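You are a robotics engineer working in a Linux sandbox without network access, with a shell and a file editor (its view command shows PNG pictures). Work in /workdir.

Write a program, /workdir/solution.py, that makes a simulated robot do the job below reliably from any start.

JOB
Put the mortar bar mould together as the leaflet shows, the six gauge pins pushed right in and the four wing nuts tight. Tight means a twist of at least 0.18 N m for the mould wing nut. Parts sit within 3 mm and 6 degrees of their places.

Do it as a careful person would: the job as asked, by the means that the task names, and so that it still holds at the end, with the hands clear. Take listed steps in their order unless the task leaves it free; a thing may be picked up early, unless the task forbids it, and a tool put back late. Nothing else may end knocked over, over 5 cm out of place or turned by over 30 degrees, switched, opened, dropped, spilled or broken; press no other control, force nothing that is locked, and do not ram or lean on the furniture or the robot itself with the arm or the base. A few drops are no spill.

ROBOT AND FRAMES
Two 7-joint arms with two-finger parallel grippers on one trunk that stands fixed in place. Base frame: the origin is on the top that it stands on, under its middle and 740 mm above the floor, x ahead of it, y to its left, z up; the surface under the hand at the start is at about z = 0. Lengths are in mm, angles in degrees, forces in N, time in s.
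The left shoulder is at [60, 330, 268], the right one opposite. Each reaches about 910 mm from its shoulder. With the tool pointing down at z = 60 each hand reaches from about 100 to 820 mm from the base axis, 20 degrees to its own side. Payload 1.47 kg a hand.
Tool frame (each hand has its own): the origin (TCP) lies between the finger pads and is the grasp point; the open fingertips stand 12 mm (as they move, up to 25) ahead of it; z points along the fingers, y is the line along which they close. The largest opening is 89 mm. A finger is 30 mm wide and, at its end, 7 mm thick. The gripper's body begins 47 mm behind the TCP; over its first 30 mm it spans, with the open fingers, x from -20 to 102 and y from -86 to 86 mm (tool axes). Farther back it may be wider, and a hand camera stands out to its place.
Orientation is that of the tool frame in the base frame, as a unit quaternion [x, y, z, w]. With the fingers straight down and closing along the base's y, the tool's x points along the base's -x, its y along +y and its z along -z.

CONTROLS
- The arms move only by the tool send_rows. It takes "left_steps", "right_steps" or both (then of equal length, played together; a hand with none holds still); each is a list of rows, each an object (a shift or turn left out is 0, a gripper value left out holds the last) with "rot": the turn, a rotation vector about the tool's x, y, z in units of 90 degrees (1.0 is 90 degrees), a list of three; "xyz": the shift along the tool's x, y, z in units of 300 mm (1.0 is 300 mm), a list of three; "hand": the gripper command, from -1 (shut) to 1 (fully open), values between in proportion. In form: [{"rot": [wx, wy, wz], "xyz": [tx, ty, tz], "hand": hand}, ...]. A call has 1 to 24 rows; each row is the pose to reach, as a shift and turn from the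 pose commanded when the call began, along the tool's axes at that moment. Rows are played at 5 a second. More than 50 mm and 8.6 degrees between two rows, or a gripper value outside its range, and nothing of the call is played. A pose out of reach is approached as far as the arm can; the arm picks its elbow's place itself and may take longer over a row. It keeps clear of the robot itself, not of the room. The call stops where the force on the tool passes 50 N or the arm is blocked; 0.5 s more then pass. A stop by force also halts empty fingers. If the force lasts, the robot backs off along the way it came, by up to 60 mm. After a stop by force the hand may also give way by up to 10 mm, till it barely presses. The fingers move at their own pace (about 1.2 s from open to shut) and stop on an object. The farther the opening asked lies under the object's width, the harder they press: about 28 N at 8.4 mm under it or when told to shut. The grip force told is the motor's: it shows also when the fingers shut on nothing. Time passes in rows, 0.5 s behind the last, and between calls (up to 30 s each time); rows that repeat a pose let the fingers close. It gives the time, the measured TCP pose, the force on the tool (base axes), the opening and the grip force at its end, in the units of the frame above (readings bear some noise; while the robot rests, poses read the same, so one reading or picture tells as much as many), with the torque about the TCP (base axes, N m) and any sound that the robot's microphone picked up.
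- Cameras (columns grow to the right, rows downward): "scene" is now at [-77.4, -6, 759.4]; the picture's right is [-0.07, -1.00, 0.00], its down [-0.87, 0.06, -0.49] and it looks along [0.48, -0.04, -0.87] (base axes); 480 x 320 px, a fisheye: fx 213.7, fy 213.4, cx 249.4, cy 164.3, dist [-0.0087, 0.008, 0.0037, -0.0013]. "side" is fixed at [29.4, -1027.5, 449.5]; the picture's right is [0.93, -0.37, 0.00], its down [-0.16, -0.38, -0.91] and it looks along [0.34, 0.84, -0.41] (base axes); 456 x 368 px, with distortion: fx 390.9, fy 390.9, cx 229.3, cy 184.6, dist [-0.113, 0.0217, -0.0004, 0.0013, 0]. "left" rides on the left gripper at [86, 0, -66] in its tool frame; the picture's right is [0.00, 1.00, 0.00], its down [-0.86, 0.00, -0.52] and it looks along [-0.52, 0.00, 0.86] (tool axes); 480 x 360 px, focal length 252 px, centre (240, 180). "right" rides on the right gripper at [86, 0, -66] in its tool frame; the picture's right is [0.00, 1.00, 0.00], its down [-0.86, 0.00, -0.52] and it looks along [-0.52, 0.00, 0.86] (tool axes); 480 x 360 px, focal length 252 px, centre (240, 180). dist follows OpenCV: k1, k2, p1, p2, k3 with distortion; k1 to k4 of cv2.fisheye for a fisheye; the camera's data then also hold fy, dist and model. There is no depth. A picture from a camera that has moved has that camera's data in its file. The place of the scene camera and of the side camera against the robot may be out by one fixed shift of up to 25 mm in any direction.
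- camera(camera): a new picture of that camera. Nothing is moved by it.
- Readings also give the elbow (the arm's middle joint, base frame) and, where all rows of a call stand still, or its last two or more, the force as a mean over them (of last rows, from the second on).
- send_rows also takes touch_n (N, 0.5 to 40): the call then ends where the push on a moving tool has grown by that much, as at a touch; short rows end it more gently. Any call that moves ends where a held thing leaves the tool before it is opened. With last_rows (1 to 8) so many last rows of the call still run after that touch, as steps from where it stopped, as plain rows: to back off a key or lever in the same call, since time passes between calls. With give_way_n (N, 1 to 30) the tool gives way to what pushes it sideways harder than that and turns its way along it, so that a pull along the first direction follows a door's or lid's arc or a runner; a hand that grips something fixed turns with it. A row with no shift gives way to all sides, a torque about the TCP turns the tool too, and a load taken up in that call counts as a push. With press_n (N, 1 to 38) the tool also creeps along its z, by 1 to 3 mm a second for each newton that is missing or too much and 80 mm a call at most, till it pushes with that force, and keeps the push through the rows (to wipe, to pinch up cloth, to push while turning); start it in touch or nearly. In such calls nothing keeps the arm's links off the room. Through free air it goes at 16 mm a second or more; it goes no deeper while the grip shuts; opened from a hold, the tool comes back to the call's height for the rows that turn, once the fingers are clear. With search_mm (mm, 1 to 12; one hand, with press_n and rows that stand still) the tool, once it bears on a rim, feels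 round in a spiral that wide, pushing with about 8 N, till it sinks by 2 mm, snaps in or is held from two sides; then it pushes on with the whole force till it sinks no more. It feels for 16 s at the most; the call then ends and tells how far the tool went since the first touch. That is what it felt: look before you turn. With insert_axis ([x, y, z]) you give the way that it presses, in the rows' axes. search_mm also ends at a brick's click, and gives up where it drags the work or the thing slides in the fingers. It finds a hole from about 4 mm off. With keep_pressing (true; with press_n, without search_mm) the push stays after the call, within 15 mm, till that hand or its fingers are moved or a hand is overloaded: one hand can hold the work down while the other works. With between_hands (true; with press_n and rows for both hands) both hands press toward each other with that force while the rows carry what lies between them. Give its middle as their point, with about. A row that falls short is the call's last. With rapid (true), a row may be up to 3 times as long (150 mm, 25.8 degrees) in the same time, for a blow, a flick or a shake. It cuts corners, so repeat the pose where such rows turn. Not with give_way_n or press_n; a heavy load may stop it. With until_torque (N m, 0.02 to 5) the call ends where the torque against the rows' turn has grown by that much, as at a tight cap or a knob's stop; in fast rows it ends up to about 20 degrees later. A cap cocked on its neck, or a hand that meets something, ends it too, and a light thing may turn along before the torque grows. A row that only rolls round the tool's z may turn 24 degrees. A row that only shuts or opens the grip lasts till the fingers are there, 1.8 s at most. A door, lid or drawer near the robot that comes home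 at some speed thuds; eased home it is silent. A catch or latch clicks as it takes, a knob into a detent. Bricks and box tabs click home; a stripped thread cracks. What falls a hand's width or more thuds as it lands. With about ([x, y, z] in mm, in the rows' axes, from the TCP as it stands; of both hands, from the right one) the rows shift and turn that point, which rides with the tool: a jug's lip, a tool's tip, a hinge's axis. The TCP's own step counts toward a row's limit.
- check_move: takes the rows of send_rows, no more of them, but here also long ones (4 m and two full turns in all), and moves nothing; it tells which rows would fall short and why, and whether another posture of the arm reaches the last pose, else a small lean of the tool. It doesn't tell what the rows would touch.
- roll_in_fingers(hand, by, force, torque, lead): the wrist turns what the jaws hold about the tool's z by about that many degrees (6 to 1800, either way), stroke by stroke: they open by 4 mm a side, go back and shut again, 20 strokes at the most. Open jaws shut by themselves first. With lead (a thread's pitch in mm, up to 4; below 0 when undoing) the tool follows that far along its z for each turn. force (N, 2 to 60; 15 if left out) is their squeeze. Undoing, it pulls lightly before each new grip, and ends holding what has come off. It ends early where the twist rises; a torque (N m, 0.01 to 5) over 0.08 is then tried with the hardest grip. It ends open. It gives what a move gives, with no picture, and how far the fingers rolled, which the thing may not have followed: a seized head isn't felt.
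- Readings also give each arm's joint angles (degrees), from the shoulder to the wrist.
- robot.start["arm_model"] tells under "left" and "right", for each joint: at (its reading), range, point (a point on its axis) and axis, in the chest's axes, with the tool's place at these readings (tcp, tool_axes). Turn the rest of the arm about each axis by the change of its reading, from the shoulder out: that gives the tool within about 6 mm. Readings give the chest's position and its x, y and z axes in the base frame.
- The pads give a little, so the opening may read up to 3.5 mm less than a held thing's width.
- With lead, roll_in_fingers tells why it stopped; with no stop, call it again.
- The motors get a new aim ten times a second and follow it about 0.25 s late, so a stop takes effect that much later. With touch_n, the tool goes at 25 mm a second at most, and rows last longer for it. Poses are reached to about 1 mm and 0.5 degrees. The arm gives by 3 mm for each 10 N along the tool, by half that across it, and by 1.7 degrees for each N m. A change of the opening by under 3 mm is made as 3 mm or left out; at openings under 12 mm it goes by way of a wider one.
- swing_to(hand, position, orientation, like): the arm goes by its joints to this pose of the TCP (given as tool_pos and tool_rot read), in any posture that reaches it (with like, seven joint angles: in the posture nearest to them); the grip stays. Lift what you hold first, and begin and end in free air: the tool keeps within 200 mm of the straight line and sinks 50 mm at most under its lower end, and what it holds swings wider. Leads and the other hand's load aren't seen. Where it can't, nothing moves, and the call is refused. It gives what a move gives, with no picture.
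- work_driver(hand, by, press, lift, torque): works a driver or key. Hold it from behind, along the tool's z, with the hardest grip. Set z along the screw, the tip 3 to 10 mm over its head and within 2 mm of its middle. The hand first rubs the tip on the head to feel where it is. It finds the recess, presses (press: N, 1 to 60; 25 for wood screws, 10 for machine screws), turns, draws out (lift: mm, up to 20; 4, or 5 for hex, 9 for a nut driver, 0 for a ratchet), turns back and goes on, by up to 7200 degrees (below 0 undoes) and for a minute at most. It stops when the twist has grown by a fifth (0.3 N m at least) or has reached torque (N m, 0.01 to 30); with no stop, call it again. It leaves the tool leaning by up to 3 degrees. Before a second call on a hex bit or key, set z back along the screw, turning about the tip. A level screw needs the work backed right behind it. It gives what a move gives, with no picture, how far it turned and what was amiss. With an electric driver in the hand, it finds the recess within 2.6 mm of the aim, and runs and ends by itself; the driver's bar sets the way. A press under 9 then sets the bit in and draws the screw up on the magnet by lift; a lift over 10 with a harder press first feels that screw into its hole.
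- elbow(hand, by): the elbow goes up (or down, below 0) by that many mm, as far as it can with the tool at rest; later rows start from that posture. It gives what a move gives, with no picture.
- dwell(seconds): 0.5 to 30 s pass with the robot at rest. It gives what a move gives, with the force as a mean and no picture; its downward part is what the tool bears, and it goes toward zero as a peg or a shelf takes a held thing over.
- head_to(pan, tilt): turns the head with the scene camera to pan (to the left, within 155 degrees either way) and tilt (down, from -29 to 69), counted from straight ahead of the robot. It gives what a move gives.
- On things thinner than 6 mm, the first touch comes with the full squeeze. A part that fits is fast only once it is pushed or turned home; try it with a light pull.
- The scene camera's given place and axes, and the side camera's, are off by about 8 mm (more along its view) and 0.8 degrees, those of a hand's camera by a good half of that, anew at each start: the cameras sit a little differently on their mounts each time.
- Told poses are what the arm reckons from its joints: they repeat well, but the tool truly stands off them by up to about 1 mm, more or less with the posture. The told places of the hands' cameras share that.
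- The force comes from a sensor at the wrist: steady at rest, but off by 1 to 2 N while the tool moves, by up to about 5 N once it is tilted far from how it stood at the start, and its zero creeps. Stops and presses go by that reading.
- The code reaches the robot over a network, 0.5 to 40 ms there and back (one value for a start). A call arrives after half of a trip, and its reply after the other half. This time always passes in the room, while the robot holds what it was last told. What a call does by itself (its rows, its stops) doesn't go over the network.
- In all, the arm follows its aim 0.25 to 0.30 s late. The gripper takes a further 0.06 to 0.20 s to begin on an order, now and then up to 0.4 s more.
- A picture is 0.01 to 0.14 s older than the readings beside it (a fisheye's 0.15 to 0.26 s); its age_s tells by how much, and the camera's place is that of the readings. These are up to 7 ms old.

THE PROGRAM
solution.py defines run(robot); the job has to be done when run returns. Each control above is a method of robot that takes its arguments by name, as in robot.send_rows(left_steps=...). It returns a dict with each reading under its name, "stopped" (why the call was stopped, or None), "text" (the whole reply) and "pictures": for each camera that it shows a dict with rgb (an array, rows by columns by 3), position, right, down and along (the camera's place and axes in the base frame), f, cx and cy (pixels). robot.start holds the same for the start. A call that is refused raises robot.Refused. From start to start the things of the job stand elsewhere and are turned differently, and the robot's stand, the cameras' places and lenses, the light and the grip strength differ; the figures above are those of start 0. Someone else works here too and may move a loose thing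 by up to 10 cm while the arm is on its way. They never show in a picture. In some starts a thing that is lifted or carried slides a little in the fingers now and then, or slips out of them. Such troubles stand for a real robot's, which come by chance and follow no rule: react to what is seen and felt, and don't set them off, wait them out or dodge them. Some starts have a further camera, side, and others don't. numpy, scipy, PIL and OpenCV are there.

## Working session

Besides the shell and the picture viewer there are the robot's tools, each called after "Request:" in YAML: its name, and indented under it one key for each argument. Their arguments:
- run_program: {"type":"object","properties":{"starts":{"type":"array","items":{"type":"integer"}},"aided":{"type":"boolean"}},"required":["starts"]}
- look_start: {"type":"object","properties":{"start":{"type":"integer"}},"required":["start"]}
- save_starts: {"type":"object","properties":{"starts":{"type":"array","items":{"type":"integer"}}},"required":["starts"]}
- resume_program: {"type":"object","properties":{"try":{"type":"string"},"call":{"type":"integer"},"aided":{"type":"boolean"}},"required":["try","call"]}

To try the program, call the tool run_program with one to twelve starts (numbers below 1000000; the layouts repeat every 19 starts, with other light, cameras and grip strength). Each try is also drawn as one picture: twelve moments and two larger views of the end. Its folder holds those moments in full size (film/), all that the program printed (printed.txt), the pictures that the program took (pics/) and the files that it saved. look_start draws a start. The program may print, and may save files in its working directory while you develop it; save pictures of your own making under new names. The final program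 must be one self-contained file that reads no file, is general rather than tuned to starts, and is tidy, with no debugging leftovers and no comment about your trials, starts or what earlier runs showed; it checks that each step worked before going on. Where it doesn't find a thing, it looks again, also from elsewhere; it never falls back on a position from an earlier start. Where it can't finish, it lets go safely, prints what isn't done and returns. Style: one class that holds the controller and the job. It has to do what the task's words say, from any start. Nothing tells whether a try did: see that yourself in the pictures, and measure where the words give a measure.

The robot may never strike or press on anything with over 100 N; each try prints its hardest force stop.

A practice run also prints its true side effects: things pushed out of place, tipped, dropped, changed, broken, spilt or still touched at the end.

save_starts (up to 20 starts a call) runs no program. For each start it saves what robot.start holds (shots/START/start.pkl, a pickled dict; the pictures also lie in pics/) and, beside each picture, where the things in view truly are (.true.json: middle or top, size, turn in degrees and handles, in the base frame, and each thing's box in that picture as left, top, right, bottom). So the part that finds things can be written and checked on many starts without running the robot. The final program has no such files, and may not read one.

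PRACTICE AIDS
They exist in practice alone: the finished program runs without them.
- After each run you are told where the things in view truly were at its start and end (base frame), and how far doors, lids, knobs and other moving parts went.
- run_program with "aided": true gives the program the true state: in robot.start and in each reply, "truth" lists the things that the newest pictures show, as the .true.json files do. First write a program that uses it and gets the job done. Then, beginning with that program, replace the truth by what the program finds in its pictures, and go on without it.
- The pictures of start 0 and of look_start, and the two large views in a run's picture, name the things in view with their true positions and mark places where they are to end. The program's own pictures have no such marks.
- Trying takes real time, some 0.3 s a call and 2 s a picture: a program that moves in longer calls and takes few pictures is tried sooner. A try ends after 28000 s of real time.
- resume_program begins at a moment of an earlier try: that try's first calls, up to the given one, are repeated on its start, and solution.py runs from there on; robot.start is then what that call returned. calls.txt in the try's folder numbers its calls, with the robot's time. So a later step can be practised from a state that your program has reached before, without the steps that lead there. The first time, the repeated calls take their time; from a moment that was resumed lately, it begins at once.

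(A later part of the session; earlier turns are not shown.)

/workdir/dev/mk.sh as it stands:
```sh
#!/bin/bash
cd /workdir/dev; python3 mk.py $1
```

View /workdir/pics/zoom.png

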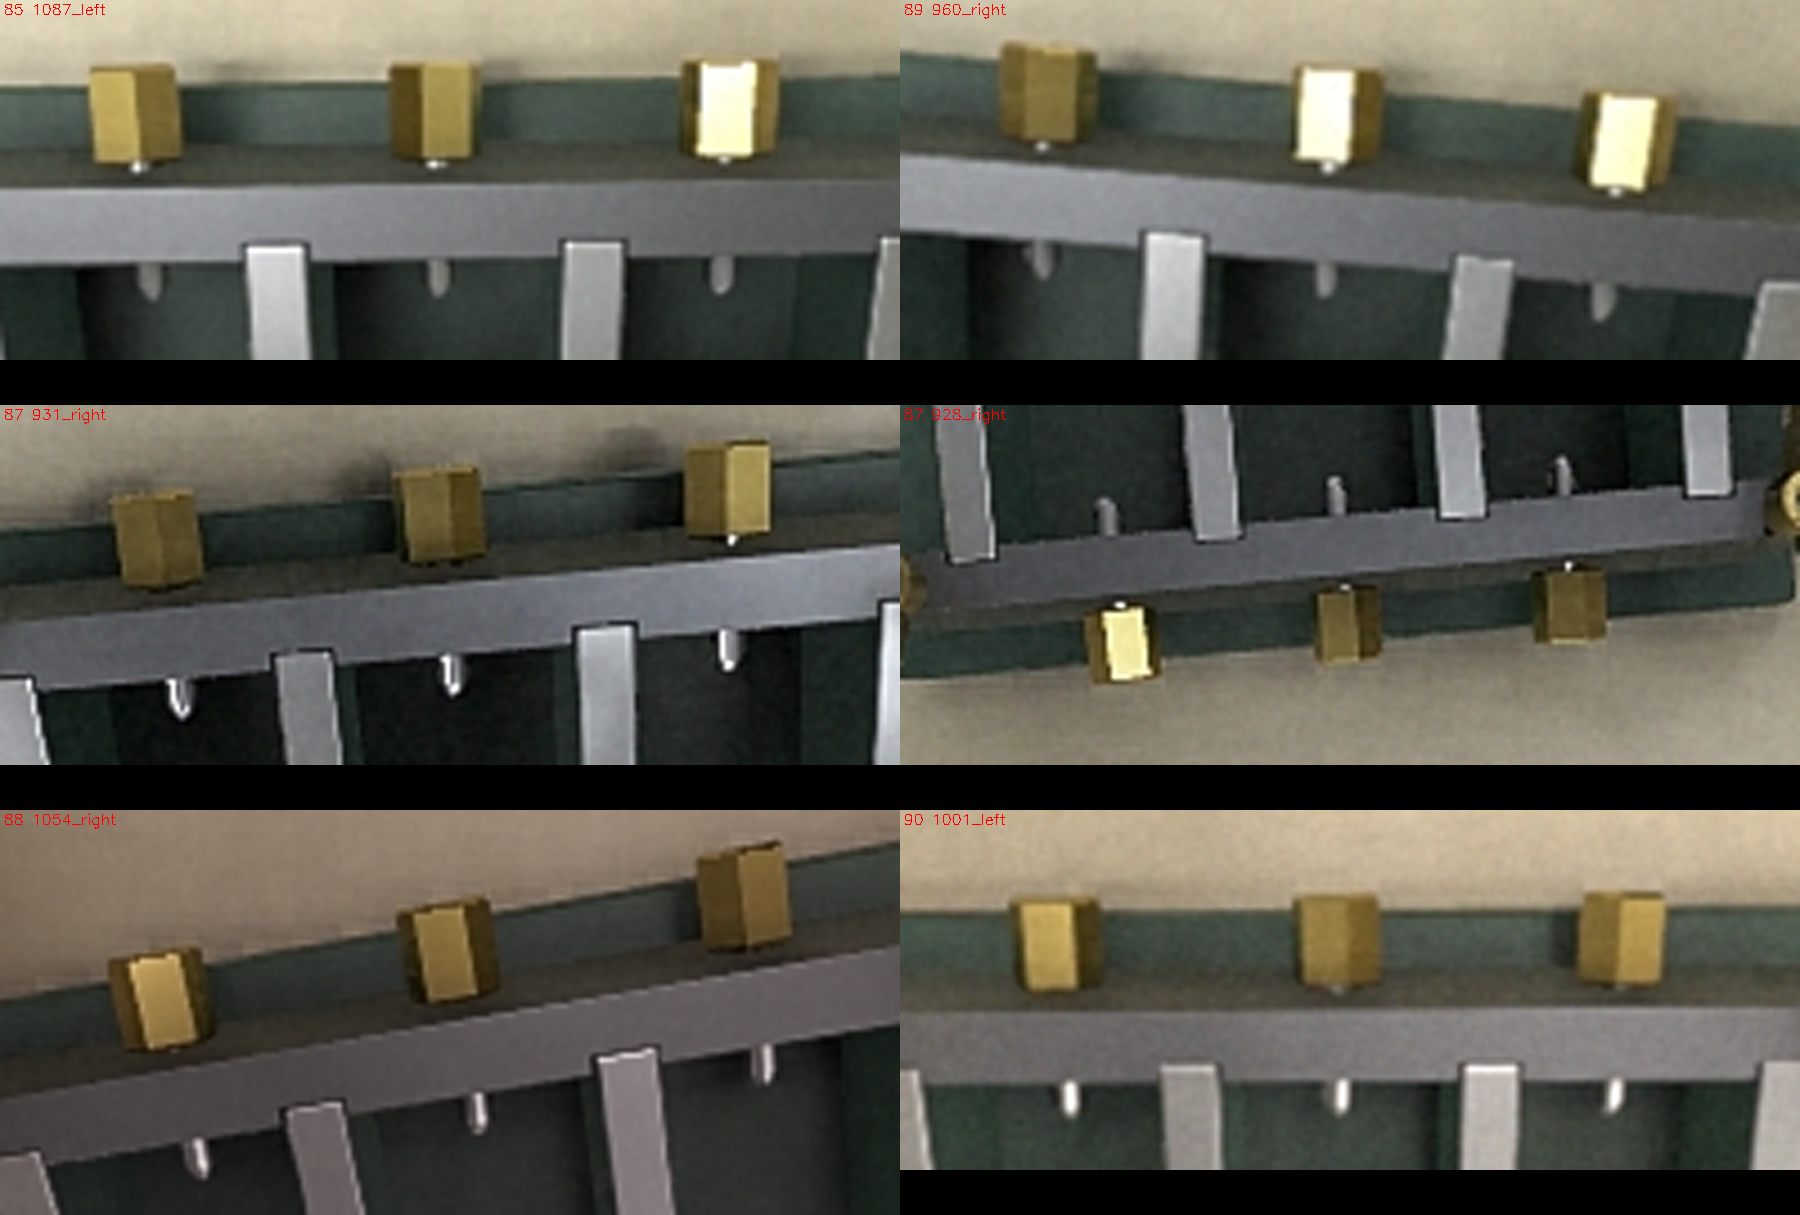

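```bash
cd /workdir; sed -n 366,466p solution.py; sed -n 2060,2125p solution.py; sed -n 2535,2615p solution.py; sed -n 2755,2880p solution.py
```

```text
def carry_all(frames, points):
    return np.asarray(points, float) @ np.swapaxes(frames[..., :3, :3], -1, -2) + frames[..., None, :3, 3]


# ---------------------------------------------------------------- the parts
# base: origin under its middle, end plates run along y.  bars: origin under the middle, x along them,
# a plate's grooves face +y.  pin: origin on its axis at the head's shoulder, x to the tip.
# nut: origin under the hub, z along the thread, x along the wings.

BASE_TOP, BAR_HEIGHT, STUD_TOP = 12.0, 40.0, 65.0
MOULD_TOP = BASE_TOP + BAR_HEIGHT
STUDS = [(x, y) for x in (-86.0, 86.0) for y in (-91.0, 91.0)]
GROOVES = (-75.0, -25.0, 25.0, 75.0)
PIN_HOLES = (-50.0, 0.0, 50.0)
HALF = {'plate': (100.0, 6.0), 'wall': (82.5, 5.0)}
COUNT = {'plate': 2, 'wall': 4, 'pin': 6, 'nut': 4}
FLIPS = [np.eye(4), shift(z=BAR_HEIGHT) @ turn(y=180)]
PIN_LYING = shift(z=7)
NUT_LYING = shift(y=10.5, z=6) @ turn(x=90)
NUT_UPTURNED = shift(z=21) @ turn(x=180)
NUT_ROLLS = [turn(z=roll) for roll in (0, -7, 7, -14, 14)]
NUT_TIPPED = [shift(y=-6) @ turn(x=tilt) @ shift(y=6) for tilt in (22, 27)]
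NUT_NOD = shift(0, -6, 11) @ turn(x=23) @ shift(0, 6, -11)
PLACES = {
    'plate': [flat(-86, 0, -90, BASE_TOP), flat(86, 0, 90, BASE_TOP)],
    'wall': [flat(0, y, 0, BASE_TOP) for y in GROOVES],
    'pin': [flat(x, y, 180 * (x > 0), BASE_TOP + 20) for x in (-92, 92) for y in PIN_HOLES],
    'nut': [flat(x, y, 0, MOULD_TOP) for x, y in STUDS],
}


def block(x0, x1, y0, y1, z0, z1):
    return prism_solid(rect(x0, x1, y0, y1), z0, z1)


def base_shape():
    slab = rect(-101.7, 101.7, -107.7, 107.7)
    rods = [((x, y, BASE_TOP + 3), (x, y, STUD_TOP - 2), 2.9) for x, y in STUDS]
    body = shape(prism_lines(slab, 0.4, BASE_TOP - 0.4), [prism_solid(slab, 0.4, BASE_TOP - 0.4)], rods, step=4.0)
    body.solids += [prism_solid(ngon(2.9, 6) + stud, BASE_TOP, STUD_TOP) for stud in STUDS]
    return body


def plate_shape(step=2.5, least=1):
    cuts = [x + side * 5.4 for x in GROOVES for side in (-1, 1)]
    outline = [(-99.9, -5.95), (99.9, -5.95), (99.9, 5.95)]
    for x in GROOVES[::-1]:
        outline += [(x + 5.4, 5.95), (x + 5.4, 3), (x - 5.4, 3), (x - 5.4, 5.95)]
    lines = prism_lines(np.array(outline + [(-99.9, 5.95)]), 0.1, 39.9)
    ends = [-99.9] + cuts + [99.9]
    solids = [block(-99.9, 99.9, -5.95, 3, 0.1, 39.9)]
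    solids += [block(a, b, -5.95, 5.95, 0.1, 39.9) for a, b in zip(ends[::2], ends[1::2])]
    for x in (-91, 91):
        lines += loop(lift(ngon(3.5, 14) + (x, 0), 39.9))
    for x, y in itertools.product(PIN_HOLES, (-5.95, 5.95)):
        lines += loop(lift(ngon(3.1, 14), 0, shift(x, y, 20) @ turn(x=90)))
    return shape(lines, solids, step=step, least=least)


def wall_shape(step=2.0, least=1):
    outline = rect(-82.4, 82.4, -4.9, 4.9)
    return shape(prism_lines(outline, 0.1, 39.9), [prism_solid(outline, 0.1, 39.9)], step=step, least=least)


def pin_shape():
    along = turn(y=90)
    head = ngon(8.0, 6, 30)
    body = shape(prism_lines(0.98 * head, -15.8, -0.4, along) + loop(lift(ngon(1.8, 8), 23.8, along)),
                 [prism_solid(0.98 * head, -15.8, -0.4, along), prism_solid(ngon(2.9, 8), 0, 22, along)],
                 [((1, 0, 0), (21, 0, 0), 2.95)], step=1.2)
    body.brass = [np.vstack([lift(head, z, along) for z in (-16, 0)])]
    return body


def nut_shape():
    wing = np.array([(5.3, 2), (8, 2), (17.4, 11), (18, 17), (16.4, 20.2), (13, 21), (10.4, 19), (5.3, 11)])
    hub = ngon(6.0, 18)
    sides = [turn(x=90), turn(z=180) @ turn(x=90)]
    lines = loop(lift(hub, 0)) + loop(lift(hub, 11)) + loop(lift(ngon(3.0, 12), 11))
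    for side, z in itertools.product(sides, (-1.5, 1.5)):
        lines += loop(lift(wing, z, side))[:-1]
    body = shape(lines, [prism_solid(hub, 0, 11)] + [prism_solid(wing, -1.5, 1.5, side) for side in sides],
                 [((0, 0, 0.5), (0, 0, 10.5), 6.0)], step=1.2)
    body.brass = [np.vstack([lift(hub, z) for z in (0, 11)])]
    body.brass += [np.vstack([lift(wing, z, side) for z in (-1.5, 1.5)]) for side in sides]
    return body


SHAPES = {'base': base_shape(), 'plate': plate_shape(), 'wall': wall_shape(), 'pin': pin_shape(), 'nut': nut_shape()}
WALL_TOP = shape([((-78, y, 39.9), (78, y, 39.9)) for y in (-4.9, 4.9)], SHAPES['wall'].solids, step=5.0)
CLOSE_SHAPES = dict(SHAPES, plate=plate_shape(4.0, 8), wall=wall_shape(4.0, 14))
BOXES = {'plate': (-100, 100, -6, 6, 0, 40), 'wall': (-82.5, 82.5, -5, 5, 0, 40),
         'pin': (-16, 24, -8, 8, -7, 7), 'nut': (-18, 18, -6, 6, 0, 21)}
OUTLINES = {kind: shape(prism_lines(rect(*BOXES[kind][:4]), 0, BAR_HEIGHT), [block(*BOXES[kind])], step=14.0, least=5)
            for kind in HALF}
PIN_BOXES = [(-16, 0, -8, 8, -7, 7), (0, 24, -3, 3, -3, 3)]


def middle(kind, pose):
    return carry(pose, np.reshape(BOXES[kind], (3, 2)).mean(axis=1))

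        solids += [box_solid(BOXES[part.kind], part.pose) for part in self.loose if part.kind in HALF]
        for found in find_strays(views, kind, spot, solids, last + [self.seat(kind, i) for i in self.vacant(kind)]):
            body = load_spheres(kind, found.pose)
            floor, room, rest = (clearance(body[:, :3], body[:, 3], others + [BENCH_TOP])
                                 for others in (solids[:1], solids, solids + self.mould()))
            clear = found.score > (0.3 if any(is_at(kind, found.pose, pose, 8) for pose in last) else 0.58)
            found.kind, found.pose = kind, shift(z=max(-floor, 0)) @ found.pose
            if clear and found.count > 150 and room > -4.5 and rest < 5 and self.on_bench(found, 10):
                fits.append(found)
        return max(fits, key=lambda found: found.evidence, default=None)

    def sight_stray(self):
        """Look at the stray bar from three sides, and tell its pose."""
        stray, views, sure = self.stray, [], np.linalg.norm(self.stray.spot - self.base[:3, 3]) > 200
        spot = stray.spot + (*self.dice.normal(size=2) * 40 * stray.looks, 0)

        def liking(pose):
            apart = [gap(pose @ CAMERA_MOUNT, view.camera) for view in views]
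            return self.dice.uniform(0, 1) + sum(5 * max(0.0, 1 - distance / 260) for distance in apart)

        for last in (False, False, True):
            views.append(self.look_at(spot, (280, 340), (22, 36, 50), liking))
            sure |= self.sight_mould(views[-1], needed=last and not sure)
            self.mask_bench(views[-1])
            self.mask_known(views[-1])
        found = self.fit_stray(views, spot)
        if found is None:
            self.stray, stray.looks = stray if stray.looks < 2 else None, stray.looks + 1
            raise RuntimeError(f'the {stray.kind} is not to be seen where it should lie')
        body = load_spheres(stray.kind, found.pose)
        struck = [part for part, solid in zip(self.loose, self.clutter())
                  if clearance(body[:, :3], body[:, 3], [solid]) < -4]
        self.loose = [part for part in self.loose if all(part is not other for other in struck)]
        self.leads += [part.spot for part in struck]
        return max((found.pose @ flip for flip in FLIPS), key=lambda pose: pose[2, 2])

    def sight_nut(self, view, i):
        """The pose of the nut on a stud, if it shows there."""
        fits = [fit_flat(view, 'nut', self.seat('nut', i) @ flat(0, 0, yaw, height), (), (0.6, 0.6, 8, 2), (3, 2, 1.5))
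                for yaw in range(0, 180, 15) for height in (0.5, THREAD_START - 0.5)]
        best = max(fits, key=lambda found: found.score)
        return best.pose if best.score > 0.45 and shows_brass(view, 'nut', best.pose) else None

    def sight_studs(self, view):
        """A nut that falls above a stud may land on it."""
        if self.spills and not self.vacant('pin'):
            self.fitted['nut'] |= {i for i in self.vacant('nut') if self.sight_nut(view, i) is not None}

    def sight_pin(self, view, i):
        """How far a pin stands out from its seat; endlessly far if it doesn't show there."""
        seat, plate = self.seat('pin', i), self.base @ self.plates[i // 3]
        blockers = placed_solids(SHAPES['plate'], inv(view.camera) @ plate)
        fits = []
        for out, roll in itertools.product((0, 4, 8, 12), (0, 30)):
            pose = seat @ shift(x=-out) @ turn(x=roll)
            found = fit(lambda x: [(view, SHAPES['pin'], inv(view.camera) @ pose @ nudge(x), blockers, False)],
                        (3, 0.5, 0.3, 10, 2, 2), (3, 2, 1.5))
            fits.append(Bag(score=found.score - 0.004 * out, out=out - found.x[0], pose=pose @ nudge(found.x)))
        best = max(fits, key=lambda found: found.score)
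        return best.out if best.score > 0.4 and shows_brass(view, 'pin', best.pose) else np.inf

    def sight_wall(self, view, i):
        """0 to 1: how well the top edges of a wall show where they should."""
        local = inv(view.camera) @ self.seat('wall', i)
        found = fit(lambda x: [(view, WALL_TOP, local @ nudge(x), [], False)], (0.1, 0.5, 0.5, 0.1, 0.2, 0.2), (2, 1.5))
        return found.score * (found.count > 30)
                return True
            if height > entry - 2.5:
                return False
            if stopped:
                self.move(shift(z=2.5) @ self.aim, step=1, rest=2)
            self.ease(free)
        return False

    def lower_bar(self, seat):
        load = self.load
        entry = STUD_TOP - BASE_TOP if load.kind == 'plate' else BAR_HEIGHT
        self.line_up(shift(z=entry + 1.5) @ seat, 5 * UP)
        free = self.wrench()
        self.wiggle(seat @ DOWN, 4.5, 1.3 + 0.3 * load.tries)
        if not self.sink_bar(seat, free, entry):
            for _ in range(int((entry + 14 - self.place_of_load(seat)[2, 3]) / 11)):
                self.wiggle(seat @ DOWN, -11, 0.8)
            raise RuntimeError(f'the {load.kind} did not go in')
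        if load.kind == 'plate':
            self.move(shift(*-seat[:3, 1] * (1.8 + self.place_of_load(seat)[1, 3])) @ self.aim, step=1, rest=1)
        self.let_go()
        self.move(HOVER @ self.aim, step=20)

    def feel_in(self, way, start, depth):
        """From start, work a small load by depth along the z of way into its seat; tells whether it went in."""
        for x, y in ((0, 0), (1.2, 0), (-1.2, 0), (0, 1.2), (0, -1.2)):
            self.line_up(way @ shift(x, y) @ inv(way) @ start, -4 * way[:3, 2])
            self.wiggle(way, 4.5, 1.5, touch_n=8)
            for attempt in range(5):
                gone = (self.tool() @ self.load.grip - start)[:3, 3] @ way[:3, 2]
                if gone > depth - (1.5 if attempt < 2 else 3.5):
                    return True
                if attempt == 4 or (attempt and gone < 4.5):
                    break
                self.wiggle(way, depth + 1 - gone, 0.8, touch_n=6)
            self.wiggle(way, -gone - 2, 0.5)
        return False

    def insert_pin(self, seat):
        self.move(approach('pin', seat, self.load.grip)[1], step=15)
        if not self.feel_in(seat @ turn(y=90), seat @ shift(x=-25.5), 24.5):
            self.load.astray = True
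            raise RuntimeError('the pin did not go in')
        grip = self.load.grip
        self.let_go()
        self.push_pin(seat, grip)

    def push_pin(self, seat, grip):
        """Push a pin home with the edge of the shut fingers, turned as they would be to hold it at grip."""
        edge = carry(inv(grip), [(x, 0, fingertip(0) - z) for x in (-15.1, 15.1) for z in range(25)])
        home = seat @ shift(x=-16 - edge[np.abs(edge[:, 2]) < 6.5, 0].max()) @ inv(grip)
        self.move(shift(*-10 * seat[:3, 0]) @ home, step=10)
        self.jaws(0)
        self.glide(shift(*4 * seat[:3, 0]) @ home, step=1, touch_n=7)
        if (home - self.tool())[:3, 3] @ seat[:3, 0] > 2:
            self.wiggle(seat @ turn(y=90), 12, 0.8, touch_n=10)
        self.move(shift(*-10 * seat[:3, 0]) @ home, step=10)
        self.move(shift(z=80) @ self.aim)

    def start_nut(self, seat):
        place = inv(self.base) @ seat
        self.move(shift(z=36) @ seat @ inv(self.load.grip), step=15, rest=1)
        self.sight_mould(self.look(), needed=False)
        seat = self.base @ place
        if not self.feel_in(seat @ DOWN, shift(z=STUD_TOP - MOULD_TOP + 1.5) @ seat, 8.5):
            self.load.astray = True
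            raise RuntimeError('the nut did not go onto its stud')
        self.let_go()
        self.move(HOVER @ self.aim, step=20)

    # ------------------------------------------------------------ tightening

    def roll(self, start, was, to, step=22.0, **options):
        """Turn the tool about its axis, between angles counted from start; tells the angle that it got to."""
        count = int(abs(to - was) / step) + 1
        sink = np.linspace(0, max(to - was, 0) / 150, count + 1)
        stopped = self.play([start @ turn(z=angle) @ shift(z=depth)
                             for angle, depth in zip(np.linspace(was, to, count + 1), sink)][step < 8:], **options)
        if stopped and 'torque' not in stopped:
            raise RuntimeError(f'the turn was cut short: {stopped}')
        return (heading(inv(start) @ self.tool()) + 60) % 360 - 60 if stopped else to
            if pick is None:
                self.coax(kind)
                return False
            if pick.slide is not None:
                self.drag(pick)
                return False
            self.pick_up(pick)
        return self.deliver()

    def press_home(self, i):
        holds = [option for option in HOLDS['pin'] if option.final]
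        chains = [[approach('pin', self.seat('pin', i), option.grip)] for option in holds]
        rated = {hand: self.rate_holds(hand, holds, chains, self.mould(('pin', i)) + self.clutter()) for hand in HANDS}
        hand = min(HANDS, key=lambda hand: rated[hand][0].min())
        k = rated[hand][0].argmin()
        if not np.isfinite(rated[hand][0][k, 0]):
            raise RuntimeError('no room to push the pin')
        self.use(hand)
        self.jaws(0)
        self.travel(rated[hand][1][k, 0], chains[k][0][0])
        self.sight_mould(self.look())
        for pose in approach('pin', self.seat('pin', i), holds[k].grip)[1:3]:
            self.move(pose, step=10, touch_n=8)
        self.push_pin(self.seat('pin', i), holds[k].grip)

    def inspect_walls(self):
        """Look at the walls from above, from more places if one doesn't show in its grooves."""
        doubtful = range(COUNT['wall'])
        for yaw in heading(self.base) + self.dice.permutation(4) * 90:
            view = self.look_at(self.base[:3, 3] + 40 * UP, (260, 320), (12, 28),
                                lambda pose: abs(wrap(heading(pose) - yaw)) / 60 * (len(doubtful) < COUNT['wall']))
            self.sight_mould(view)
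            doubtful = [i for i in doubtful if self.sight_wall(view, i) < 0.6]
            if not doubtful:
                self.inspected.add('walls')
                return True
        return self.strike_off('wall', doubtful[0])

    def inspect_pins(self, side):
        """Look at the pins of one end plate, from more places if one seems amiss, and push in one that stands out."""
        plate, outs = self.base @ PLACES['plate'][side], {i: [] for i in range(3 * side, 3 * side + 3)}
        for aside in (0, -55, 55):
            view = self.look_at(carry(plate, (aside, -6, 20)), (200, 250), (12, 28), lambda pose: abs(
                carry(inv(plate), (pose @ CAMERA_MOUNT)[:3, 3])[1] + 30) / 20 + 2 * abs(pose[:3, 0] @ plate[:3, 0]))
            self.sight_mould(view)
            outs = {i: seen + [self.sight_pin(view, i)] for i, seen in outs.items()}
            outs = {i: seen for i, seen in outs.items() if sum(out < 1.5 for out in seen) <= sum(np.isfinite(seen)) / 2}
            if not outs:
                self.inspected.add(side)
                return True
        i = min(outs)
        if not np.isfinite(outs[i]).any():
            self.strike_off('pin', i)
        self.press_home(i)
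        return False

    def next_step(self):
        """The first thing on the leaflet that is still to do."""
        if self.stray:
            return self.rescue,
        for kind in COUNT:
            if self.load and self.load.kind != kind and len(self.fitted[kind]) < COUNT[kind]:
                return self.set_aside,
            if kind not in self.roomy and self.load is None:
                return self.make_room, kind
            if len(self.fitted[kind]) < COUNT[kind]:
                return self.fit_next, kind
            if kind == 'wall' and 'walls' not in self.inspected:
                return self.inspect_walls,
            if kind == 'pin' and {0, 1} - self.inspected:
                return self.inspect_pins, min({0, 1} - self.inspected)
        slack = [i for i in (0, 3, 1, 2) if i not in self.tight]
        return (self.tighten, slack[0]) if slack else None

    def advance(self):
        step, *arguments = self.next_step()
        return step(*arguments)

    def withdraw(self):
        """Set down what is still held, and raise the hand."""
        for step in (self.recover, self.set_aside, self.park):
            try:
                if self.load or step != self.set_aside:
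                    self.persist(step, tries=3)
            except RuntimeError as mishap:
                print(mishap)

    def survey(self):
        self.persist(self.get_bearings)
        for hand in HANDS[::-1]:
            self.persist(self.ready_hand, hand)
        self.persist(self.read_leaflet)
        self.persist(self.search, lambda: all(self.missing(kind) <= 0 for kind in COUNT))

    def work(self):
        try:
            self.survey()
            for _ in range(60):
                if self.next_step() is None:
                    break
                self.persist(self.advance, tries=40)
        except RuntimeError as mishap:
            print('Giving up:', mishap)
        self.withdraw()
        undone = [f'{COUNT[kind] - len(places)} x {kind} not fitted' for kind, places in self.fitted.items()
                  if len(places) < COUNT[kind]]
        undone += ['walls and pins not checked'] * (len(self.inspected) < 3)
        undone += [f'{4 - len(self.tight)} x nut not tight'] * (len(self.tight) < 4)
        print('Not done: ' + ', '.join(undone) if undone else 'The mould is assembled and its nuts are tight.')


def run(robot):
    Assembler(robot).work()
```

```bash
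cd /workdir; ls runs | tail -80 | tr '\n' ' '; echo; ls runs/053_start89/pics | tail -20; cat dev/res.sh; ls dev; ls runs/049_start7* | head -30
```

```text
041_start5 041_start7 041_start8 042_start10 043_start10 044_start10 045_start19 045_start20 045_start21 045_start22 045_start28 045_start33 045_start34 045_start35 045_start36 045_start37 046_start38 046_start40 046_start41 046_start44 046_start45 046_start52 046_start55 046_start56 047_start0 047_start2 047_start3 047_start7 048_start57 048_start58 048_start59 048_start60 048_start61 048_start62 048_start63 048_start64 048_start65 048_start66 048_start67 048_start68 049_start69 049_start70 049_start71 049_start72 049_start73 049_start74 049_start75 049_start76 049_start77 049_start78 050_start69 050_start76 050_start79 050_start80 050_start81 050_start82 051_start69 051_start70 051_start71 051_start72 051_start73 051_start74 051_start75 051_start81 052_start65 052_start66 052_start71 052_start73 052_start77 052_start78 053_start83 053_start84 053_start85 053_start86 053_start87 053_start88 053_start89 053_start90 053_start91 053_start92 
676_right.json
676_right.png
686_right.json
686_right.png
753_right.json
753_right.png
820_right.json
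820_right.png
886_right.json
886_right.png
954_right.json
954_right.png
957_right.json
957_right.png
960_right.json
960_right.png
963_right.json
963_right.png
966_right.json
966_right.png
#!/bin/bash
# res.sh RUN/vNNN [max steps] : program that goes on from that picture's state
cat > /tmp/rr.py <<F
def run(robot):
    j=resumed(robot,'$1'); j.survey=lambda:None; adv=j.advance; n=[0]
    def advance():
        n[0]+=1
        if n[0]>${2:-999}: raise SystemExit
        return adv()
    j.advance=advance
    ${3:-pass}
    try: j.work()
    except SystemExit: pass
    j.say('end')
F
/workdir/dev/mk.sh /tmp/rr.py
python3 -c "
import pickle;d=pickle.load(open('/workdir/runs/$1.pkl','rb'));t=d['state']['now']['t'];print('spy call',d['call'],'t',t)
print([l for l in open('/workdir/runs/$1'[:-4]+'calls.txt') if 'camera' in l and abs(float(l.split()[1])-t)<1.5])"
a_geom.py
b_shape.py
c_fit.py
chk.py
crop.py
ctx.sh
d_arm.py
dbg.py
e1.py
e2.py
e3.py
e4.py
e5.py
e6.py
e7.py
e_parts.py
ed.py
f_find.py
g_holds.py
h_main.py
i_plan.py
i_see.py
i_work.py
i_xfit.py
i_yjob.py
leaf.npy
leaflets.pkl
lib0.py
lib1.py
m1.py
m10.py
m2.py
m3.py
m4.py
m5.py
m6.py
m7.py
m8.py
m9.py
mk.py
mk.sh
o1.txt
o2.txt
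r1.py
r2.py
r3.py
r4.py
r5.py
r6.py
r7.py
r8.py
r9.py
rbar.py
rdrop.py
res.sh
rf.py
rnut.py
rsm.py
s1.py
sheet.py
sm.sh
t1.py
t10.py
t11.py
t12.py
t13.py
t14.py
t15.py
t16.py
t17.py
t18.py
t19.py
t2.py
t20.py
t21.py
t22.py
t23.py
t24.py
t25.py
t26.py
t27.py
t28.py
t29.py
t3.py
t30.py
t31.py
t32.py
t33.py
t34.py
t35.py
t36.py
t37.py
t38.py
t39.py
t4.py
t40.py
t41.py
t42.py
t43.py
t44.py
t45.py
t46.py
t4lib.py
t5.py
t6.py
t7.py
t8.py
t9.py
tr.sh
v.py
w.py
w2.py
x.py
z_dev.py
runs/049_start70:
calls.txt
film
film.png
pics
printed.txt
solution.py
trace.txt
v001.pkl
v002.pkl
v003.pkl
v004.pkl
v005.pkl
v006.pkl
v007.pkl
v008.pkl
v009.pkl
v010.pkl
v011.pkl
v012.pkl
v013.pkl
v014.pkl
v015.pkl
v016.pkl
v017.pkl
v018.pkl
v019.pkl
v020.pkl
v021.pkl
v022.pkl
```

```bash
cd /workdir; grep -n "def \|^class " solution.py | sed -n 1,400p | awk '{printf "%s; ", $0} END{print ""}' | cut -c1-14000; sed -n '/def make_view/,/^def /p' solution.py | head -60; sed -n '/    def look(self/,/    def look_at/p' solution.py;  sed -n '/    def sight_mould/,/    def fit_stray/p' solution.py
```

```text
16:def unit(v):; 21:def wrap(angle, period=360.0):; 25:def frame(origin=(0, 0, 0), axes=None):; 33:def shift(x=0.0, y=0.0, z=0.0):; 37:def turn(x=0.0, y=0.0, z=0.0):; 42:def nudge(v):; 47:def flat(x, y, yaw, z=0.0):; 51:def inv(t):; 55:def carry(t, points):; 59:def rotvec(t):; 63:def heading(t):; 67:def gap(a, b):; 71:def swing_angle(a, b):; 75:def blend(a, b, share):; 86:def shape(lines=(), solids=(), rods=(), step=3.0, least=1):; 98:def loop(corners):; 102:def ngon(radius, n, phase=0.0):; 107:def rect(x0, x1, y0, y1):; 111:def lift(outline, z, t=np.eye(4)):; 115:def prism_lines(outline, z0, z1, t=np.eye(4)):; 120:def prism_solid(outline, z0, z1, t=np.eye(4)):; 128:def placed_solids(body, t):; 133:def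 hidden(points, eye, solids, margin=-0.25):; 146:def outline_samples(body, eye):; 161:def project(view, points, camera=None):; 172:def on_plane(view, pixels, z):; 180:def sample(image, pixels, border=cv2.BORDER_REPLICATE):; 189:def seen_edges(view, body, local, blockers=(), own=False):; 206:def find_edges(view, edges, reach):; 223:def fit(layout, spread, reaches=(6, 4, 3, 2, 1.5)):; 254:def arm_from(model, chest):; 276:def link_frames(arm, joints):; 289:def tool_frames(arm, joints):; 293:def link_spheres(arm, joints):; 298:def solve(arm, goals, joints, rounds):; 315:def postures(arm, goals):; 339:def strain(arm, joints):; 348:def grown(solids, margin):; 352:def clearance(middles, radii, solids):; 360:def sphere_gap(middles, radii, others, other_radii):; 366:def carry_all(frames, points):; 397:def block(x0, x1, y0, y1, z0, z1):; 401:def base_shape():; 409:def plate_shape(step=2.5, least=1):; 425:def wall_shape(step=2.0, least=1):; 430:def pin_shape():; 440:def nut_shape():; 464:def middle(kind, pose):; 468:def wall_place(plates, i):; 474:def is_lying(kind, pose):; 478:def is_at(kind, pose, place, tolerance):; 483:def loose_part(kind, pose, misses=0):; 487:def stray_bar(kind, spot, pose=None, awkward=False):; 495:def box_solid(box, pose):; 499:def joined(bodies):; 535:def fingertip(width):; 540:def finger_shape(width):; 552:def finger_boxes(width):; 560:def box_corners(box):; 564:def hand_spheres(width):; 576:def load_spheres(kind, grip):; 589:def overlap(a, b):; 601:def make_view(picture, correction=np.eye(4), offset=np.eye(4), set_back=np.eye(4)):; 612:def cover(view, corners, mask=None, value=0.0):; 623:def cover_spheres(view, spheres):; 631:def plane_grid(x_range, y_range, step, z=0.0):; 636:def read(view, channel, points):; 643:def edge_evidence(view, pixels, along, blur=1.0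):; 658:def edge_scores(view, points, tangents, locals_, blur):; 667:def spot_base(view, around=None):; 689:def leaflet_match(views, poses):; 706:def settle_leaflet(views, pose):; 715:def spot_leaflet(views, base):; 727:def guess_camera(views):; 743:def fit_level(view, body, pose, pivot, blockers, spread, reaches, lean=np.eye(4)):; 747:    def place(x):; 756:def fit_flat(view, kind, pose, blockers, spread, reaches, leans=(*NUT_ROLLS, NUT_NOD)):; 765:def bar_merit(view, kind, pose, blockers, least_ends=2):; 782:def groove_side(view, pose):; 794:def straight_edges(view):; 803:def find_bars(view, blockers, around=None):; 836:def rate_bars(view, kind, poses):; 853:def lines_in_space(views, spot, solids):; 872:def bars_along(views, kind, line, solids):; 892:def fit_bar(views, kind, pose, blockers, square):; 896:    def place(x):; 907:def find_strays(views, kind, spot, solids, guesses):; 922:def silhouette(view, pieces, pose, corner, size, zoom):; 930:def brass_map(view):; 939:def shows_brass(view, kind, pose):; 946:def brass_match(view, kind, pose, brass, corner):; 967:def match_brass(view, blob, rests, blockers):; 989:def find_blobs(view, around=None):; 1018:def heap(kind, blob):; 1023:def find_brass(view, blockers, around=None, fallen=None):; 1041:def hold(rest, point, yaw, pitch, pad, width, opening, cost, final=True):; 1047:def low_pad(pitch, depth, width):; 1054:def bar_holds(width):; 1061:def stray_holds(kind):; 1077:def drag_holds(kind):; 1084:def pin_holds():; 1093:def lying_nut_holds():; 1103:def nut_holds():; 1111:def reaching(dice, along):; 1118:def random_pinch(blob, dice, along):; 1133:def random_poke(blob, dice, along, way, raking):; 1166:def trailing(stud, way, drag_radius=110.0):; 1173:def stance(part):; 1177:def approach(kind, seat, grip):; 1188:def reach_in(tool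):; 1193:def descent(tool):; 1205:class Assembler:; 1208:    def __init__(self, robot):; 1230:    def aim(self):; 1235:    def load(self):; 1238:    def reading(self, name, hand=None):; 1241:    def tool(self, hand=None):; 1246:    def play(self, poses, width=None, **options):; 1260:    def is_holding(self):; 1263:    def check_load(self):; 1269:    def lose(self, kind, pose):; 1276:    def glide(self, goal, step=35.0, rest=0, **options):; 1286:    def jaws(self, width):; 1291:    def squeeze(self, width, least=0.0):; 1301:    def room(self):; 1307:    def mould(self, without=None):; 1319:    def clutter(self, without=None):; 1323:    def bulk(width, load=None):; 1327:    def arm_spheres(self, hand, joints=None):; 1334:    def arm_room(self, hand, joints, spheres, solids, other):; 1345:    def setbacks(self, hand, joints):; 1352:    def stations(self, hand, chains, spheres, solids):; 1385:    def route(self, goal):; 1392:        def space(joints):; 1396:        def clear(a, b):; 1425:    def travel(self, joints, pose=None):; 1459:    def park(self):; 1464:    def use(self, hand):; 1469:    def effort(self, hand, joints):; 1475:    def set_back(self, hand):; 1480:    def look(self):; 1490:    def mask(self, view):; 1501:    def mask_bench(self, view):; 1526:    def viewpoints(self, hand, targets, distances, pitches, yaws=range(0, 360, 30)):; 1535:    def look_at(self, target, distances, pitches, liking=lambda pose: 0.0, hands=HANDS, width=WIDE):; 1552:    def head_view(self, pan, tilt):; 1560:    def get_bearings(self):; 1578:    def calibrate(self):; 1588:        def own(mount):; 1600:        def layout(x):; 1612:    def find_base(self, view):; 1626:    def read_leaflet(self):; 1636:    def take_stock(self, view, around=None):; 1654:    def look_down(self, spot):; 1658: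        def liking(pose):; 1669:    def on_bench(self, part, margin=0.0):; 1673:    def missing(self, kind):; 1677:    def search(self, enough, limit=14):; 1714:    def sight(self, camera, points):; 1724:    def seat(self, kind, i):; 1732:    def rate_holds(self, hand, holds, chains, solids):; 1742:    def takes(self, hand, holds, poses, solids):; 1747:    def vacant(self, kind):; 1750:    def puts(self, hand, kind, holds, places=None):; 1763:    def onward(self, hand, kind, name):; 1769:    def plan(self, kind):; 1788:    def free_spots(self, radius):; 1798:    def plan_relay(self, name, lean):; 1818:    def plan_drag(self, part):; 1848:    def choose(self, holds, chains, solids):; 1858:    def plan_pinch(self, blob, solids):; 1868:    def plan_stroke(self, blob, solids):; 1889:    def plan_retrieval(self, blob):; 1896:    def plan_rescue(self, kind, pose):; 1904:    def plan_shove(self, kind, pose):; 1911:    def plan_turning(self, i):; 1923:    def foresee(self, base, chore, i):; 1934:    def free_pulls(self):; 1949:    def plan_pull(self):; 1954:        def best(pulls, among):; 1977:    def fit_mould(self, view, pose, reaches=(6, 4, 3, 2, 1.5)):; 1986:        def plates(x):; 1989:        def layout(x):; 2001:    def sight_mould(self, view, needed=True):; 2011:    def guess_mould(self, view):; 2025:    def find_mould(self):; 2039:    def known_bodies(self):; 2046:    def mask_known(self, view):; 2056:    def fit_stray(self, views, spot):; 2071:    def sight_stray(self):; 2076:        def liking(pose):; 2096:    def sight_nut(self, view, i):; 2103:    def sight_studs(self, view):; 2108:    def sight_pin(self, view, i):; 2121:    def sight_wall(self, view, i):; 2127:    def strike_off(self, kind, i):; 2134:    def screens(self, view):; 2140:    def fit_load(self, view,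 grip, spread, lean=np.eye(4)):; 2145:        def moved(x):; 2153:    def guess_load(self, view):; 2170:    def sight_load(self, view, fresh=False):; 2194:    def move(self, goal, **options):; 2199:    def locate(self, part):; 2223:    def level_wings(self, pose, option):; 2235:    def grasp(self, pick):; 2273:    def note_load(self, part, option):; 2279:    def pick_up(self, pick):; 2284:    def drag(self, pick):; 2292:    def retrieve(self, part):; 2311:    def reach(self, pick, goal, beyond=0.0):; 2320:    def stroke(self, pick):; 2327:    def pinch(self, part, option):; 2337:    def rescue(self):; 2351:    def tackle(self, kind, pose):; 2366:    def free_bar(self, kind, pick):; 2387:    def haul(self, way):; 2397:    def make_room(self, kind):; 2416:    def let_go(self):; 2420:    def set_aside(self):; 2454:    def place_of_load(self, seat):; 2457:    def line_up(self, pose, back):; 2464:    def wiggle(self, way, depth, radius, **options):; 2471:    def wrench(self):; 2474:    def ease(self, free):; 2481:    def deliver(self):; 2512:    def level_bar(self, seat):; 2526:    def sink_bar(self, seat, free, entry):; 2543:    def lower_bar(self, seat):; 2558:    def feel_in(self, way, start, depth):; 2573:    def insert_pin(self, seat):; 2582:    def push_pin(self, seat, grip):; 2594:    def start_nut(self, seat):; 2607:    def roll(self, start, was, to, step=22.0, **options):; 2617:    def twist(self):; 2620:    def screw_down(self, start, angle):; 2641:    def feel_wings(self):; 2651:    def tighten(self, i):; 2682:    def recover(self):; 2696:    def persist(self, step, *arguments, tries=4):; 2714:    def note(mishap):; 2717:    def ready_hand(self, hand):; 2721:    def hunt(self, kind):; 2737:    def coax(self, kind):; 2749:    def fit_next(self, kind):; 2764:    def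 press_home(self, i):; 2780:    def inspect_walls(self):; 2793:    def inspect_pins(self, side):; 2811:    def next_step(self):; 2829:    def advance(self):; 2833:    def withdraw(self):; 2842:    def survey(self):; 2849:    def work(self):; 2866:def run(robot):; 
def make_view(picture, correction=np.eye(4), offset=np.eye(4), set_back=np.eye(4)):
    axes = np.column_stack([picture['right'], picture['down'], picture['along']])
    told = offset @ frame(picture['position'], Rotation.from_matrix(axes).as_matrix()) @ set_back
    image = cv2.GaussianBlur(picture['rgb'].astype(np.float32), (0, 0), 0.6)
    logs = np.log(image + 8)
    return Bag(image=image, told=told, camera=told @ correction, tool=told @ inv(CAMERA_MOUNT),
               f=np.array([picture['f'], picture.get('fy', picture['f'])]), dist=picture.get('dist'),
               centre=np.array([picture['cx'], picture['cy']]) - 0.5, free=np.ones(image.shape[:2], np.float32),
               warm=logs[..., 0] - logs[..., 2], green=logs[..., 1] - logs[..., 0], light=logs.mean(axis=2))


def cover(view, corners, mask=None, value=0.0):
    def look(self):
        """A picture from the working hand, with the robot masked out."""
        picture = self.robot.camera(camera=self.hand)['pictures'][self.hand]
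        view = make_view(picture, self.mounts[self.hand], self.offsets[self.hand], self.set_backs[self.hand])
        view.width = float(self.reading('width'))
        drift = view.tool @ inv(self.tool())
        self.skew[self.hand], self.aims[self.hand] = drift @ self.skew[self.hand], view.tool
        self.mask(view)
        return view

    def mask(self, view):
        view.free[:] = 1
        for box in finger_boxes(view.width):
            cover(view, carry(view.tool, box_corners(np.add(box, (-1, 1) * 3))))
        cover_spheres(view, self.arm_spheres(HANDS[self.hand == 'left']) + (0, 0, 0, 10))
        cover_spheres(view, self.arm_spheres(self.hand)[:6] + (0, 0, 0, 10))
        for corners in STAND:
            cover(view, corners)
        if self.load:
            cover(view, carry(view.tool @ self.load.grip, box_corners(np.add(BOXES[self.load.kind], (-0.8, 0.8) * 3))))

    def mask_bench(self, view):
        """Mark what the picture shows, and take the bench's colour.

        plain: the workplace but for the mould's own brass; floor: the bench or the base; open: the bench alone.
        """
        view.plain, view.tops = np.zeros_like(view.free), {z: np.zeros_like(view.free) for z in (BASE_TOP, MOULD_TOP)}
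        cover(view, np.vstack([lift(BENCH, z, self.leaflet) for z in (0, 30)]), view.plain, 1.0)
        cover(view, carry(self.leaflet, LEAFLET_CORNERS), view.plain)
        for kind, box in (('pin', (-21, 1, -10, 10, -10, 10)), ('nut', (-21, 21, -21, 21, 0, 30))):
            for i in self.fitted[kind]:
                cover(view, carry(self.base @ PLACES[kind][i], box_corners(box)), view.plain)
        view.plain *= view.free
        view.floor = view.plain.copy()
        for kind in HALF:
            for i in self.fitted[kind]:
                corners = carry(self.base @ PLACES[kind][i], box_corners(np.add(BOXES[kind], (-2, 2) * 3)))
                cover(view, corners, view.floor)
                cover(view, carry(self.base @ PLACES[kind][i], box_corners(BOXES[kind])[1::2]), view.tops[MOULD_TOP], 1)
        cover(view, lift(rect(-100, 100, -106, 106), BASE_TOP + 8, self.base), view.tops[BASE_TOP], 1.0)
        view.open = view.floor.copy()
        cover(view, carry(self.base, box_corners((-103, 103, -109, 109, 0, BASE_TOP))), view.open)
        if view.open.sum() > 2000:
            self.tints[self.hand] = [float(np.median(channel[view.open > 0.5])) for channel in (view.warm, view.light)]
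        view.bench_warm, view.bench_light = self.tints[self.hand]

    def viewpoints(self, hand, targets, distances, pitches, yaws=range(0, 360, 30)):
        """Tool poses that have a target in the upper middle of the picture, with their costs and joints."""
        poses = np.array([shift(*target) @ turn(z=yaw) @ DOWN @ turn(y=pitch - 22) @ shift(z=-distance)
                          @ turn(y=22) @ shift(*-CAMERA_MOUNT[:3, 3]) for target, distance, pitch, yaw
                          in itertools.product(targets, distances, pitches, yaws)])
        spheres = self.bulk(WIDE, self.loads[hand])
        costs, joints = self.stations(hand, poses[:, None], spheres, grown([BENCH_TOP], TRAVEL_FLOOR + 15))
        return poses, costs, joints

    def look_at(self, target, distances, pitches, liking=lambda pose: 0.0, hands=HANDS, width=WIDE):
    def sight_mould(self, view, needed=True):
        """Bring the mould's place up to date; the job goes back to planning if it has been moved."""
        result = self.fit_mould(view, self.base)
        if result.score > 0.56:
            self.base, self.plates = result.base, result.plates
        elif needed:
            self.base_lost = True
            raise RuntimeError('the base is not where it was')
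        return result.score > 0.56

    def guess_mould(self, view):
        """The likeliest places of the mould within a hand's width or so of where it was."""
        bodies = [(SHAPES['base'], np.eye(4))] + [(SHAPES['plate'], PLACES['plate'][i]) for i in self.fitted['plate']]
        body = joined(bodies + [(WALL_TOP, PLACES['wall'][i]) for i in self.fitted['wall']])
        slides, leads = plane_grid((-120, 121), (-120, 121), 5.0).reshape(-1, 3), []
        for yaw in range(-30, 31, 3):
            pose = self.base @ turn(z=yaw)
            edges = seen_edges(view, body, inv(view.camera) @ pose, own=True)
            poses = np.repeat(pose[None], len(slides), axis=0)
            poses[:, :3, 3] += slides
            merit = edge_scores(view, edges.points[::3], edges.tangents[::3], inv(view.camera) @ poses, 2.5)[0].mean(1)
            leads.append((merit.max(), poses[merit.argmax()]))
        return [pose for _, pose in sorted(leads, key=lambda lead: -lead[0])[:4]]

    def find_mould(self):
        """Look for the base all round the place where it was."""
        view = self.look_at(self.base[:3, 3], (340, 400), (12, 28), lambda pose: self.dice.uniform(0, 2))
        found = max((self.fit_mould(view, pose) for pose in [self.base] + self.guess_mould(view)),
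                    key=lambda result: result.evidence)
        # An edge is easily taken for the next one beside it.
        slips = [(0, 0), (12, 0), (-12, 0), (0, 10), (0, -10), (0, 50), (0, -50)]
        found = max((self.fit_mould(view, found.base @ shift(*slip)) for slip in slips),
                    key=lambda result: result.evidence)
        if found.score < 0.6:
            raise RuntimeError('the base is not to be seen')
        self.base, self.plates, self.base_lost = found.base, found.plates, False
        self.take_stock(view)

    def known_bodies(self):
        """The base and the bars whose places are known, each as (shape, pose)."""
        plates = [(SHAPES['plate'], self.base @ self.plates[i]) for i in self.fitted['plate']]
        walls = [(SHAPES['wall'], self.seat('wall', i)) for i in self.fitted['wall']]
        others = [(SHAPES[part.kind], part.pose) for part in self.loose if part.kind in HALF]
        return [(SHAPES['base'], self.base)] + plates + walls + others

    def mask_known(self, view):
        """Paint over the edges that are accounted for, so that they can't lend support to anything else."""
        cover(view, carry(self.leaflet, LEAFLET_CORNERS))
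        bodies = [(body, inv(view.camera) @ pose) for body, pose in self.known_bodies()]
        solids = [placed_solids(*body) for body in bodies]
        for k, body in enumerate(bodies):
            edges = seen_edges(view, *body, sum(solids[:k] + solids[k + 1:], []), own=True)
            strokes = edges.pixels[:, None] + edges.along[:, None] * np.array([[-2], [2]])
            cv2.polylines(view.free, list((strokes * 8).astype(np.int32)), False, 0.0, 2, shift=3)

    def fit_stray(self, views, spot):
```

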